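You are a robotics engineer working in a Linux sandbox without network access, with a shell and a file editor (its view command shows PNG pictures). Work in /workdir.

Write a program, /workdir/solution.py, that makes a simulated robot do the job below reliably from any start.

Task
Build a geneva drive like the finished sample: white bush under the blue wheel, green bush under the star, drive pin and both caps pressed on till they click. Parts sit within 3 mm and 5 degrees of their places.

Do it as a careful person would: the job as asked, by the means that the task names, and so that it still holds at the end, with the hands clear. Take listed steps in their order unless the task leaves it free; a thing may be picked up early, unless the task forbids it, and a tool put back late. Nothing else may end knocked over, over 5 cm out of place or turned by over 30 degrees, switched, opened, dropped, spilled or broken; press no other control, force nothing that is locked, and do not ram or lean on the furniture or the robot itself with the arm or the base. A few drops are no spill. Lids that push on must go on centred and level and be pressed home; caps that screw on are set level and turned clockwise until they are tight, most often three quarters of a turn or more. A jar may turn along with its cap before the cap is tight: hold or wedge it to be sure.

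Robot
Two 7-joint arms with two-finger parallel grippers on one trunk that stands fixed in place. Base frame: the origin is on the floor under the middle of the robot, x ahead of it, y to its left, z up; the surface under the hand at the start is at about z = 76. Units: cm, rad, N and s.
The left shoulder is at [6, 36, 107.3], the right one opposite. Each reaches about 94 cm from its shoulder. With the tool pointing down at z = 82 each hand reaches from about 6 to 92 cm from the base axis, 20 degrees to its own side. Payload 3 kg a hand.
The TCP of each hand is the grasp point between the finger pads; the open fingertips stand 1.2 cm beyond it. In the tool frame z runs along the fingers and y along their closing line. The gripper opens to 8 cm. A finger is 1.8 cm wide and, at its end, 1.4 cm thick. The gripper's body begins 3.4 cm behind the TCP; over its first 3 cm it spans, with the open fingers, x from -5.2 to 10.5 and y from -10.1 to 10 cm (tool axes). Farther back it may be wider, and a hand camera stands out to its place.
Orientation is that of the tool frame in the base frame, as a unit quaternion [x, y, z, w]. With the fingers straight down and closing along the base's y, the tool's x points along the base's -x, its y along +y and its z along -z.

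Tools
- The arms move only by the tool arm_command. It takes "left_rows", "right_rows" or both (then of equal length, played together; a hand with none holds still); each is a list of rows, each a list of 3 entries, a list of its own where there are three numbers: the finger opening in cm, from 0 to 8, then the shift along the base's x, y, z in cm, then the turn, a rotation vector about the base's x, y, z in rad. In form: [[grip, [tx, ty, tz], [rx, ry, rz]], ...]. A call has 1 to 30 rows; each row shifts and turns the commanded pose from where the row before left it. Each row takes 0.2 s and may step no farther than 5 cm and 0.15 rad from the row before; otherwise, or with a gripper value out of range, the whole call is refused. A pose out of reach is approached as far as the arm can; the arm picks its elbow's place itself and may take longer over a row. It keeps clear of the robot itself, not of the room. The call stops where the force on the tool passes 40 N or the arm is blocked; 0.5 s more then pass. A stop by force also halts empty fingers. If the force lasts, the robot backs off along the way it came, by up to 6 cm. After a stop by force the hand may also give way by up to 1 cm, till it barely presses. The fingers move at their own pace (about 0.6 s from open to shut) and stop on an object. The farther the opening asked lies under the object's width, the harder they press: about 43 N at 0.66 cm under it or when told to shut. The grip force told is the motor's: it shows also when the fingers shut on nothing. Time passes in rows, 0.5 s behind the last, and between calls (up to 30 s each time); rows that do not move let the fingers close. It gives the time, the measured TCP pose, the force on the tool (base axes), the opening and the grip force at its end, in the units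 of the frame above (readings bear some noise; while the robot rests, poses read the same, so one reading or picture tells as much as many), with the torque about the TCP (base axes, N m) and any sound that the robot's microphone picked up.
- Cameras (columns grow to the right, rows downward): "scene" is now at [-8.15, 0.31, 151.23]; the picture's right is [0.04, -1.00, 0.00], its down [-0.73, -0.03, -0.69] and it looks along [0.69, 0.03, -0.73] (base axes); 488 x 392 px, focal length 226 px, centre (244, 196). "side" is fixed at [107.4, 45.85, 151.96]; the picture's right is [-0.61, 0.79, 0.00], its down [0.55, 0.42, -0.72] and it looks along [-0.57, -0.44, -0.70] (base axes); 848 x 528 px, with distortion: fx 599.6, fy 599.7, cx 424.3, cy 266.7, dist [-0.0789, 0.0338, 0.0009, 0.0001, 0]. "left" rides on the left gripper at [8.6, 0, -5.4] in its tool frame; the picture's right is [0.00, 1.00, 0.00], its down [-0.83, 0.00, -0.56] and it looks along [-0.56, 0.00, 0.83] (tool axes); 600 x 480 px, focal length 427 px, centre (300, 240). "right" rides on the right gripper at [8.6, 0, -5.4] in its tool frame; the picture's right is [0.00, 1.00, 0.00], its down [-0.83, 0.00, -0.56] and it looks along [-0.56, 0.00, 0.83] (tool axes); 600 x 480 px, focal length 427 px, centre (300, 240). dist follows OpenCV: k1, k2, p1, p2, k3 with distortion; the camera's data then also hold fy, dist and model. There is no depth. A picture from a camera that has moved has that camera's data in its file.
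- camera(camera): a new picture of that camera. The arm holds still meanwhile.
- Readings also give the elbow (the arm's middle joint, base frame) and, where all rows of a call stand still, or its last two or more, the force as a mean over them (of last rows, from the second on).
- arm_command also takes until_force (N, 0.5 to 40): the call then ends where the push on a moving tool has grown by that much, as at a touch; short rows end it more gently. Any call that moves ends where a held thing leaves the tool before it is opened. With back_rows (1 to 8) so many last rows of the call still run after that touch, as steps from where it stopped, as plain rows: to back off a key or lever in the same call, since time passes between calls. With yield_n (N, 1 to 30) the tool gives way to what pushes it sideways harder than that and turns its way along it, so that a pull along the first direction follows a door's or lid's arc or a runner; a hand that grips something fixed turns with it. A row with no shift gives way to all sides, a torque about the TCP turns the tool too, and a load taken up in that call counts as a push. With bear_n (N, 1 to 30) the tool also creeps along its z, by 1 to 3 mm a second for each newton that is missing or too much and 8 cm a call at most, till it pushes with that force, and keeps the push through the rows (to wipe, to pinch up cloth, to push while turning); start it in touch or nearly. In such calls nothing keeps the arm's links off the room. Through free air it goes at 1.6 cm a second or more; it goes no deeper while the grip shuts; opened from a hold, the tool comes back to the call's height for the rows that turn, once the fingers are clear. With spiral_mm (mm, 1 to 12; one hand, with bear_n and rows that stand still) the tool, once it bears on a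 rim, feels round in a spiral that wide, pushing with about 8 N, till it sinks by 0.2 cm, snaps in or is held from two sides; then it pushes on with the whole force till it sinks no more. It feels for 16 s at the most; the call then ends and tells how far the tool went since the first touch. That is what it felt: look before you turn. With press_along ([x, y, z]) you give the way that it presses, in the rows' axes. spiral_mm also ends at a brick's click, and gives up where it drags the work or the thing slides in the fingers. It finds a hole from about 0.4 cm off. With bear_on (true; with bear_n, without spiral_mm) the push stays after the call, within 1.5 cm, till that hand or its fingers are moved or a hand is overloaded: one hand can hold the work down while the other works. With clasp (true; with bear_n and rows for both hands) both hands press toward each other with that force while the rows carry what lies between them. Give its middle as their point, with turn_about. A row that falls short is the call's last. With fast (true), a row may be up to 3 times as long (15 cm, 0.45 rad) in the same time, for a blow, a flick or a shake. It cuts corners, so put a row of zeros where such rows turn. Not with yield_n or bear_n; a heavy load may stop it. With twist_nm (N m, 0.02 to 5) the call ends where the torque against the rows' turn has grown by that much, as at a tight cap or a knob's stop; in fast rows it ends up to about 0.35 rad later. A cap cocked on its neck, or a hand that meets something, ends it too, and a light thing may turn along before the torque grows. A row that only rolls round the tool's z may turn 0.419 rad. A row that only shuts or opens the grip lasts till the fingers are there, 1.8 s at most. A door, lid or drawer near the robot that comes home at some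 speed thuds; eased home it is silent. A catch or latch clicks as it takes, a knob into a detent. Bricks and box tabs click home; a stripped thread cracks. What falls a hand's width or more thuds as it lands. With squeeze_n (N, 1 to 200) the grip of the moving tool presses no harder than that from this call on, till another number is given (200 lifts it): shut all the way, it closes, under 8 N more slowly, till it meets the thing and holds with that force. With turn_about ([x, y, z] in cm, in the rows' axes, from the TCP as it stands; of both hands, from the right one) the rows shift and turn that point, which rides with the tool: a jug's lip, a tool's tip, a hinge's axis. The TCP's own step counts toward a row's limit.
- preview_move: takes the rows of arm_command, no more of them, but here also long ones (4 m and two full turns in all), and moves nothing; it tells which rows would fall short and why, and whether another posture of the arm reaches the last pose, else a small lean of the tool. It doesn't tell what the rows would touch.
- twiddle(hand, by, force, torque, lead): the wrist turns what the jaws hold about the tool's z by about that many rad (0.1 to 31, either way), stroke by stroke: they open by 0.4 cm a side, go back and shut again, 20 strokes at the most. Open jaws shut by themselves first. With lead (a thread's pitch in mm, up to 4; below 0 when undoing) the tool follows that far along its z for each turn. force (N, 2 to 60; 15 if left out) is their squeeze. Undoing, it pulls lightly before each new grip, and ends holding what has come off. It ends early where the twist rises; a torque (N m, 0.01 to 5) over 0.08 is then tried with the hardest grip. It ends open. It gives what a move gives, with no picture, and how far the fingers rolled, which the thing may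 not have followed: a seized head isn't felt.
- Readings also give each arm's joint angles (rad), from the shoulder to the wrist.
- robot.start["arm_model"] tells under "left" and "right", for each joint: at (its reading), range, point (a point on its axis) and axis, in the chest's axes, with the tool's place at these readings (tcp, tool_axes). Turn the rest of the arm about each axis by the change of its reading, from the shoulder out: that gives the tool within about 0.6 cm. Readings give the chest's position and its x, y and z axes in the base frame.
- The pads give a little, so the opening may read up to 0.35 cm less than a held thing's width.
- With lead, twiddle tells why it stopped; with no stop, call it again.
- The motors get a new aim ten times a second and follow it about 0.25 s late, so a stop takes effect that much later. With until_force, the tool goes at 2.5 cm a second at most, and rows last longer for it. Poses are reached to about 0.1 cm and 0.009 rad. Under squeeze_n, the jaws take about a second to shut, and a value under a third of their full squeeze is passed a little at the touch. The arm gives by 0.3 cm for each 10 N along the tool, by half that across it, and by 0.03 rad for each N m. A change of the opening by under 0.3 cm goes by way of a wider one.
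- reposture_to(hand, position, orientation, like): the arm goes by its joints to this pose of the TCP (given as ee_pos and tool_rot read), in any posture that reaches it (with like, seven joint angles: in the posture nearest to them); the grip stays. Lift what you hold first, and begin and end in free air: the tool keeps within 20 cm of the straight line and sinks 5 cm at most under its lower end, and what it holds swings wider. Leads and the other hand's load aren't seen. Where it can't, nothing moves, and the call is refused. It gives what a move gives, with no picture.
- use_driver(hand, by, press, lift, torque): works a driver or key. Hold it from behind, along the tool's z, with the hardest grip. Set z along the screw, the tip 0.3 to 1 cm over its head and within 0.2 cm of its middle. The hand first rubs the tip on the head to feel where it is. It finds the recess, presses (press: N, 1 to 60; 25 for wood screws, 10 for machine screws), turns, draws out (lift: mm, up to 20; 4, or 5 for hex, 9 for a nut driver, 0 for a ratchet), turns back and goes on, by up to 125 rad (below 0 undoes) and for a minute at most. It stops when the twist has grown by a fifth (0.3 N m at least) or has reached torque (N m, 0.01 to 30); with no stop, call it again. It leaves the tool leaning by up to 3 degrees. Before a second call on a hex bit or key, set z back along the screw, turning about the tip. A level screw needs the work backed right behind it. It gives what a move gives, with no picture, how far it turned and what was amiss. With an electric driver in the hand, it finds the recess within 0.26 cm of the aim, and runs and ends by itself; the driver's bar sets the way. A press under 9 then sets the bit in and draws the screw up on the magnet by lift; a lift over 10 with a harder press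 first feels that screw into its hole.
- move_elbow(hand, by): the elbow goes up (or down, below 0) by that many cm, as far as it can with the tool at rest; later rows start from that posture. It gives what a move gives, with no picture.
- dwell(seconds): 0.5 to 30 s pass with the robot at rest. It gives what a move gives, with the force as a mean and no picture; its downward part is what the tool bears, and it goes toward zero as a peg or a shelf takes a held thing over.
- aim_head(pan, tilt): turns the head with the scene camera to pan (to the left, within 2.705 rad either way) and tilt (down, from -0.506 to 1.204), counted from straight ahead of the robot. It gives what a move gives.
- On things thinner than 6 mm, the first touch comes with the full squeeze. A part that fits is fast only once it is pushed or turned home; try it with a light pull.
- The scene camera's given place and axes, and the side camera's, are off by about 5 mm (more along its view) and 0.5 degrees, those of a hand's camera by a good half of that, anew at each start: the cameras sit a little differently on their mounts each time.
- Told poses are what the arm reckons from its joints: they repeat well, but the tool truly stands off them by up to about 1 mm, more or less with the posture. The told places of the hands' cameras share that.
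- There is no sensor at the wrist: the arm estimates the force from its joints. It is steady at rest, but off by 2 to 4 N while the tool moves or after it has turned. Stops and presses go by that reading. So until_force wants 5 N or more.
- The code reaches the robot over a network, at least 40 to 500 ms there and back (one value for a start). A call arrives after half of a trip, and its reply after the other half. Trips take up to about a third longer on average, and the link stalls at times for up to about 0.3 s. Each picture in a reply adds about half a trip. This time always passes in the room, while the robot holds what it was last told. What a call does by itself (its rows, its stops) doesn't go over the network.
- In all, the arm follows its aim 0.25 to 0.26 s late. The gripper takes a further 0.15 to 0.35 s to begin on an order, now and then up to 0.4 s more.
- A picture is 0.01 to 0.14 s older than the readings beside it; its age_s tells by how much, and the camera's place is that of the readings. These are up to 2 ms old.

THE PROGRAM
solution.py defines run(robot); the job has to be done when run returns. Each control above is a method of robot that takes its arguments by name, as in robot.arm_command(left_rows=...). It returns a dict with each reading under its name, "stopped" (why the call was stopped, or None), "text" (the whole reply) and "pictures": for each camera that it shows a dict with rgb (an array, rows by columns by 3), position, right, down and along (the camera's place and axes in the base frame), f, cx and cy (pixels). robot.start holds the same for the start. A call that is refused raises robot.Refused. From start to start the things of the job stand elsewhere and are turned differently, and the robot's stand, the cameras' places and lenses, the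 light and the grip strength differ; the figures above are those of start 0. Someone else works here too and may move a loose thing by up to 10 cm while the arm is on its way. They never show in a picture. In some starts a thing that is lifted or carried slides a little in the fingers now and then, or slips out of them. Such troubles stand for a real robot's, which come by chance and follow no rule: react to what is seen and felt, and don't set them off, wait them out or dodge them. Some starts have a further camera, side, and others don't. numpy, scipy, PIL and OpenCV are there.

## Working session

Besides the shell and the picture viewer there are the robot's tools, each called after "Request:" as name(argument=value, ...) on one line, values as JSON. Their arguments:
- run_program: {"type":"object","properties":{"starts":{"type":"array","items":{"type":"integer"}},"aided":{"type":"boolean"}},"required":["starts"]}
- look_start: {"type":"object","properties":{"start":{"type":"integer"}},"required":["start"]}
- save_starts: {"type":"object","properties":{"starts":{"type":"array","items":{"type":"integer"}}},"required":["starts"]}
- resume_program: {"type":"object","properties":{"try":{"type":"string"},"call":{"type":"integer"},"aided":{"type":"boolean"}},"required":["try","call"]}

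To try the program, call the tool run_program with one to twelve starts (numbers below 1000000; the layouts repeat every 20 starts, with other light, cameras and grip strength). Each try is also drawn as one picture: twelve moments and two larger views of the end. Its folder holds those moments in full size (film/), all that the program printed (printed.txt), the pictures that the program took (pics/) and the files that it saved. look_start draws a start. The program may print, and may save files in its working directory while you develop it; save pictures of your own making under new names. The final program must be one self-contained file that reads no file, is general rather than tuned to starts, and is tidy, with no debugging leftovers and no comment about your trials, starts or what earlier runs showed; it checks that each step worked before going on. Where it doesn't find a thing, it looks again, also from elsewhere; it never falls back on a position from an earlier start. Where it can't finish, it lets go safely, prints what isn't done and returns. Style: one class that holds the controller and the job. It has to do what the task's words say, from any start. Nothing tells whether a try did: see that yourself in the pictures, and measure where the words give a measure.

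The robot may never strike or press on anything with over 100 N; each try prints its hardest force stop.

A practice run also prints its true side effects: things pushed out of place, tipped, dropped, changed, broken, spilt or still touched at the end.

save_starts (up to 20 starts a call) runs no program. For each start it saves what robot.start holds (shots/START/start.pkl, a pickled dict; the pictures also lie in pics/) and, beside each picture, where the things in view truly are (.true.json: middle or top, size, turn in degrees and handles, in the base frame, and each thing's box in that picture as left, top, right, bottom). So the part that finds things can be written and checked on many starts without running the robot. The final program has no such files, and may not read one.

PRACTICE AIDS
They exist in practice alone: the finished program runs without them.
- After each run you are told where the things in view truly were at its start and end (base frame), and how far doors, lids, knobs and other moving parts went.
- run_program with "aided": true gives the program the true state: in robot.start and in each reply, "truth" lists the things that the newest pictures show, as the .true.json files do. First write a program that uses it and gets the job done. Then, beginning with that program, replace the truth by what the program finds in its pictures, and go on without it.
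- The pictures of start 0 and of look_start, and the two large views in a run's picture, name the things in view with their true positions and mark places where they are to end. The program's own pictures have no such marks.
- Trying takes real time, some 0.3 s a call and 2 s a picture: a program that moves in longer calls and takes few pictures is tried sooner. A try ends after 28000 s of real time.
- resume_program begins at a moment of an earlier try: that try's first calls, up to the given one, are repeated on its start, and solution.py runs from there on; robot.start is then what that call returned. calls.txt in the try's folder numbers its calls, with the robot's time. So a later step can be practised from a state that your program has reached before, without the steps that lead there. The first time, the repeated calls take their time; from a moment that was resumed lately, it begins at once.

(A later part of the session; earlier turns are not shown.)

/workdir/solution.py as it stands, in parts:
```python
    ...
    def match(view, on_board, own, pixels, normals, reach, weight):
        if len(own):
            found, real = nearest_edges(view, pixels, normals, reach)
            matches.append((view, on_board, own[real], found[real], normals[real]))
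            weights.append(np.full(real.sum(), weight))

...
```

```bash
cd /workdir/dev && export OMP_NUM_THREADS=1 && cmp final_v3.py /workdir/solution.py && echo same; cat /workdir/runs/04[23]_start5*/printed.txt | wc -c; for d in /workdir/runs/04[23]_start5*; do echo -n "${d: -3}:$(grep -c camera $d/calls.txt) "; done; echo; python - <<'E'
import glob,cv2,numpy as np,re
rows=[]
for run in sorted(glob.glob('/workdir/runs/04[23]_start5*')):
    if run[-3:] in('500','502','509'): continue
    L=[l.split() for l in open(run+'/calls.txt') if l[0].isdigit()]
    seg=''.join({'arm_command':'a','camera':' ','preview_move':'p','move_elbow':'','reposture_to':'R'}[l[3]] for l in L).split(' ')[:-1]
    fs=sorted(f for f in glob.glob(run+'/pics/*.png') if '/000_' not in f)
    # first picture that leaves the plain pattern hover, close, gripped, over seat, let go
    pat=['p.*pa+$','a$','aaa+$','pa+$','aaaaa+$']
    odd=[i for i in range(15,50) if not re.match(pat[i%5],seg[i])]
    if len(fs)!=54:
        i=odd[0] if odd else 50; print(run[-3:],len(fs),i,seg[i-1:i+14]); ims=[]
        for k in range(i-2,i+10):
            im=cv2.resize(cv2.imread(fs[min(k,len(fs)-1)]),(140,112),interpolation=cv2.INTER_AREA); cv2.putText(im,f'{run[-3:]} {k}',(2,12),0,.45,(0,255,0),1); ims.append(im)
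        rows.append(np.hstack(ims))
cv2.imwrite('m.png',np.vstack(rows))
E
```

```text
same
0
500:84 501:54 502:78 503:56 504:56 505:58 506:55 507:60 508:54 509:58 510:67 511:60 512:56 513:72 514:54 515:54 516:54 517:55 518:54 519:54 
503 56 17 ['a', 'pappaa', 'a', 'aaa', 'pa', 'aaaaa', 'pappaa', 'a', 'aaa', 'pa', 'aaaaa', 'ppa', 'a', 'aaa', 'pa']
504 56 40 ['aaaaaa', 'pa', 'aaaaaaa', 'pappa', 'a', 'aaa', 'pa', 'aaaaa', 'pappa', 'a', 'aaa', 'pa', 'aaaaa', 'pa', 'pa']
505 58 45 ['aaaaa', 'pa', 'pa', 'pa', 'pa', 'ppa', 'a', 'aaa', 'pa', 'aaaaa', 'pa', 'pa', 'pa', 'pa']
506 55 46 ['pappaa', 'ppa', 'a', 'aaa', 'pa', 'aaaaa', 'pa', 'pa', 'pa', 'pa']
507 60 27 ['a', 'paapa', 'pa', 'pa', 'pa', 'pappaa', 'a', 'aaa', 'pa', 'aaaaa', 'ppa', 'a', 'aaa', 'pa', 'aaaaa']
510 67 23 ['aaa', 'paaapa', 'papa', 'pa', 'pa', 'paa', 'pa', 'pa', 'pa', 'pappa', 'a', 'ppa', 'a', 'aaa', 'pa']
511 60 27 ['a', 'ppa', 'a', 'aaa', 'pa', 'aaaaa', 'ppa', 'a', 'aaa', 'pa', 'aaaaa', 'ppa', 'a', 'aaa', 'pa']
512 56 42 ['a', 'ppa', 'a', 'aaa', 'pa', 'aaaaa', 'ppa', 'a', 'aaa', 'pa', 'aaaaa', 'pa', 'pa', 'pa', 'pa']
513 72 21 ['ppa', 'ppa', 'a', 'aaa', 'pa', 'aaaaa', 'pappa', 'a', 'aaa', 'paaapa', 'pa', 'pa', 'pa', 'paa', 'pa']
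517 55 21 ['ppa', 'ppa', 'a', 'aaa', 'pa', 'aaaaa', 'pappa', 'a', 'aaa', 'pa', 'aaaaa', 'ppa', 'a', 'aaa', 'pa']
```

View /workdir/dev/m.png

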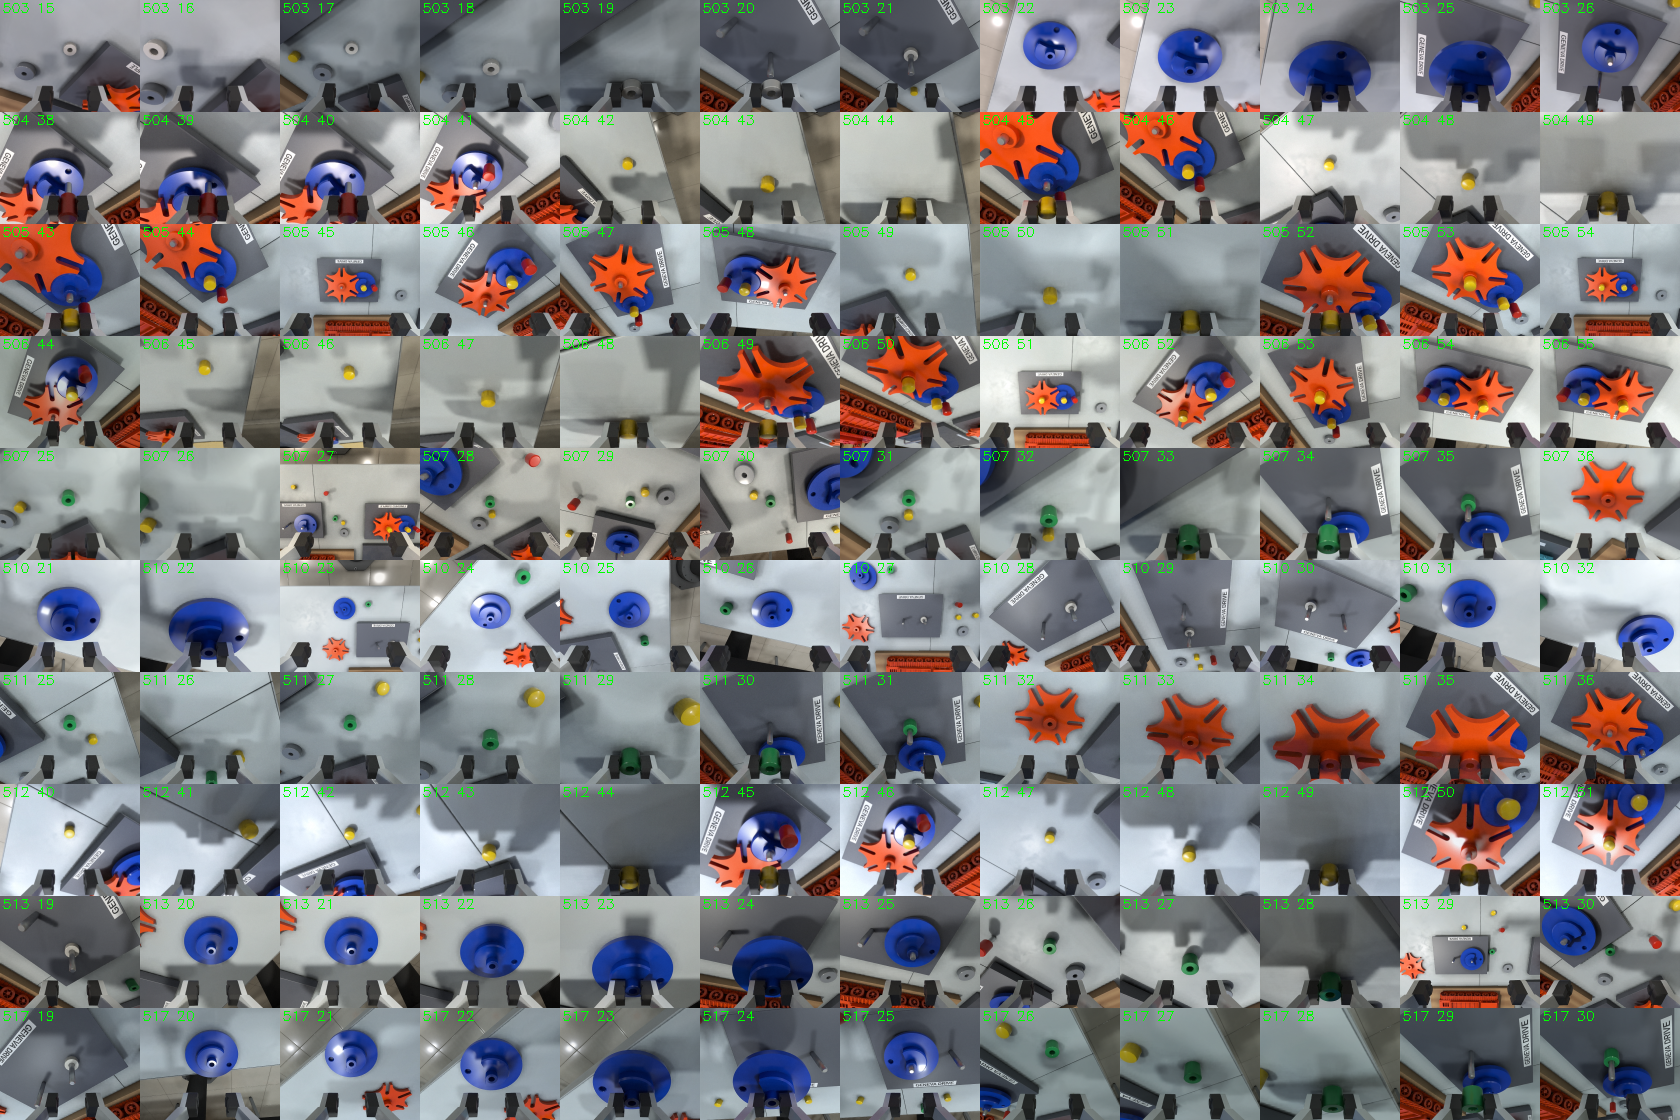

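View /workdir/runs/043_start513/film.png

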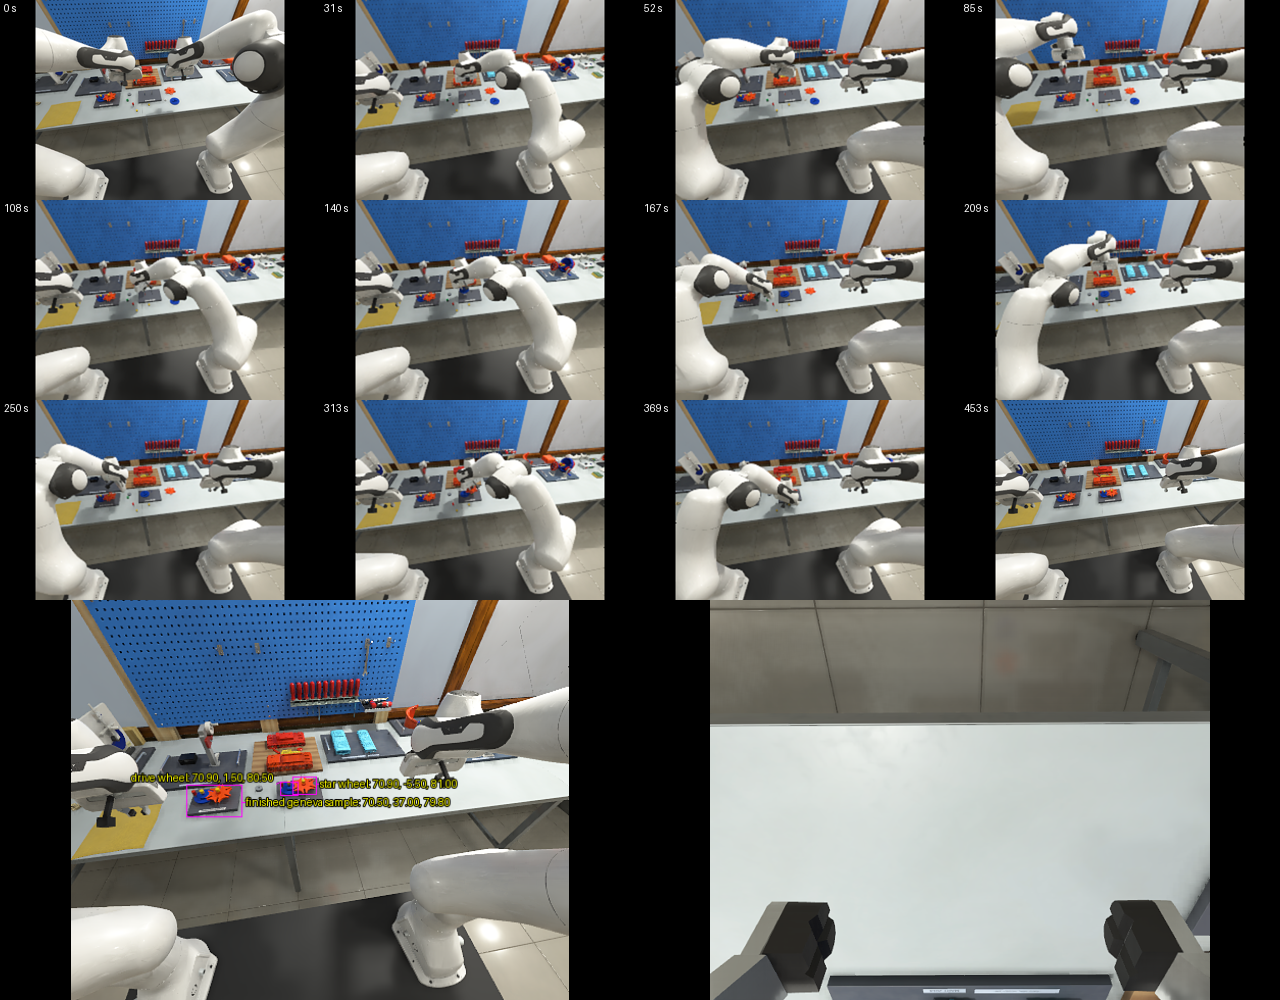

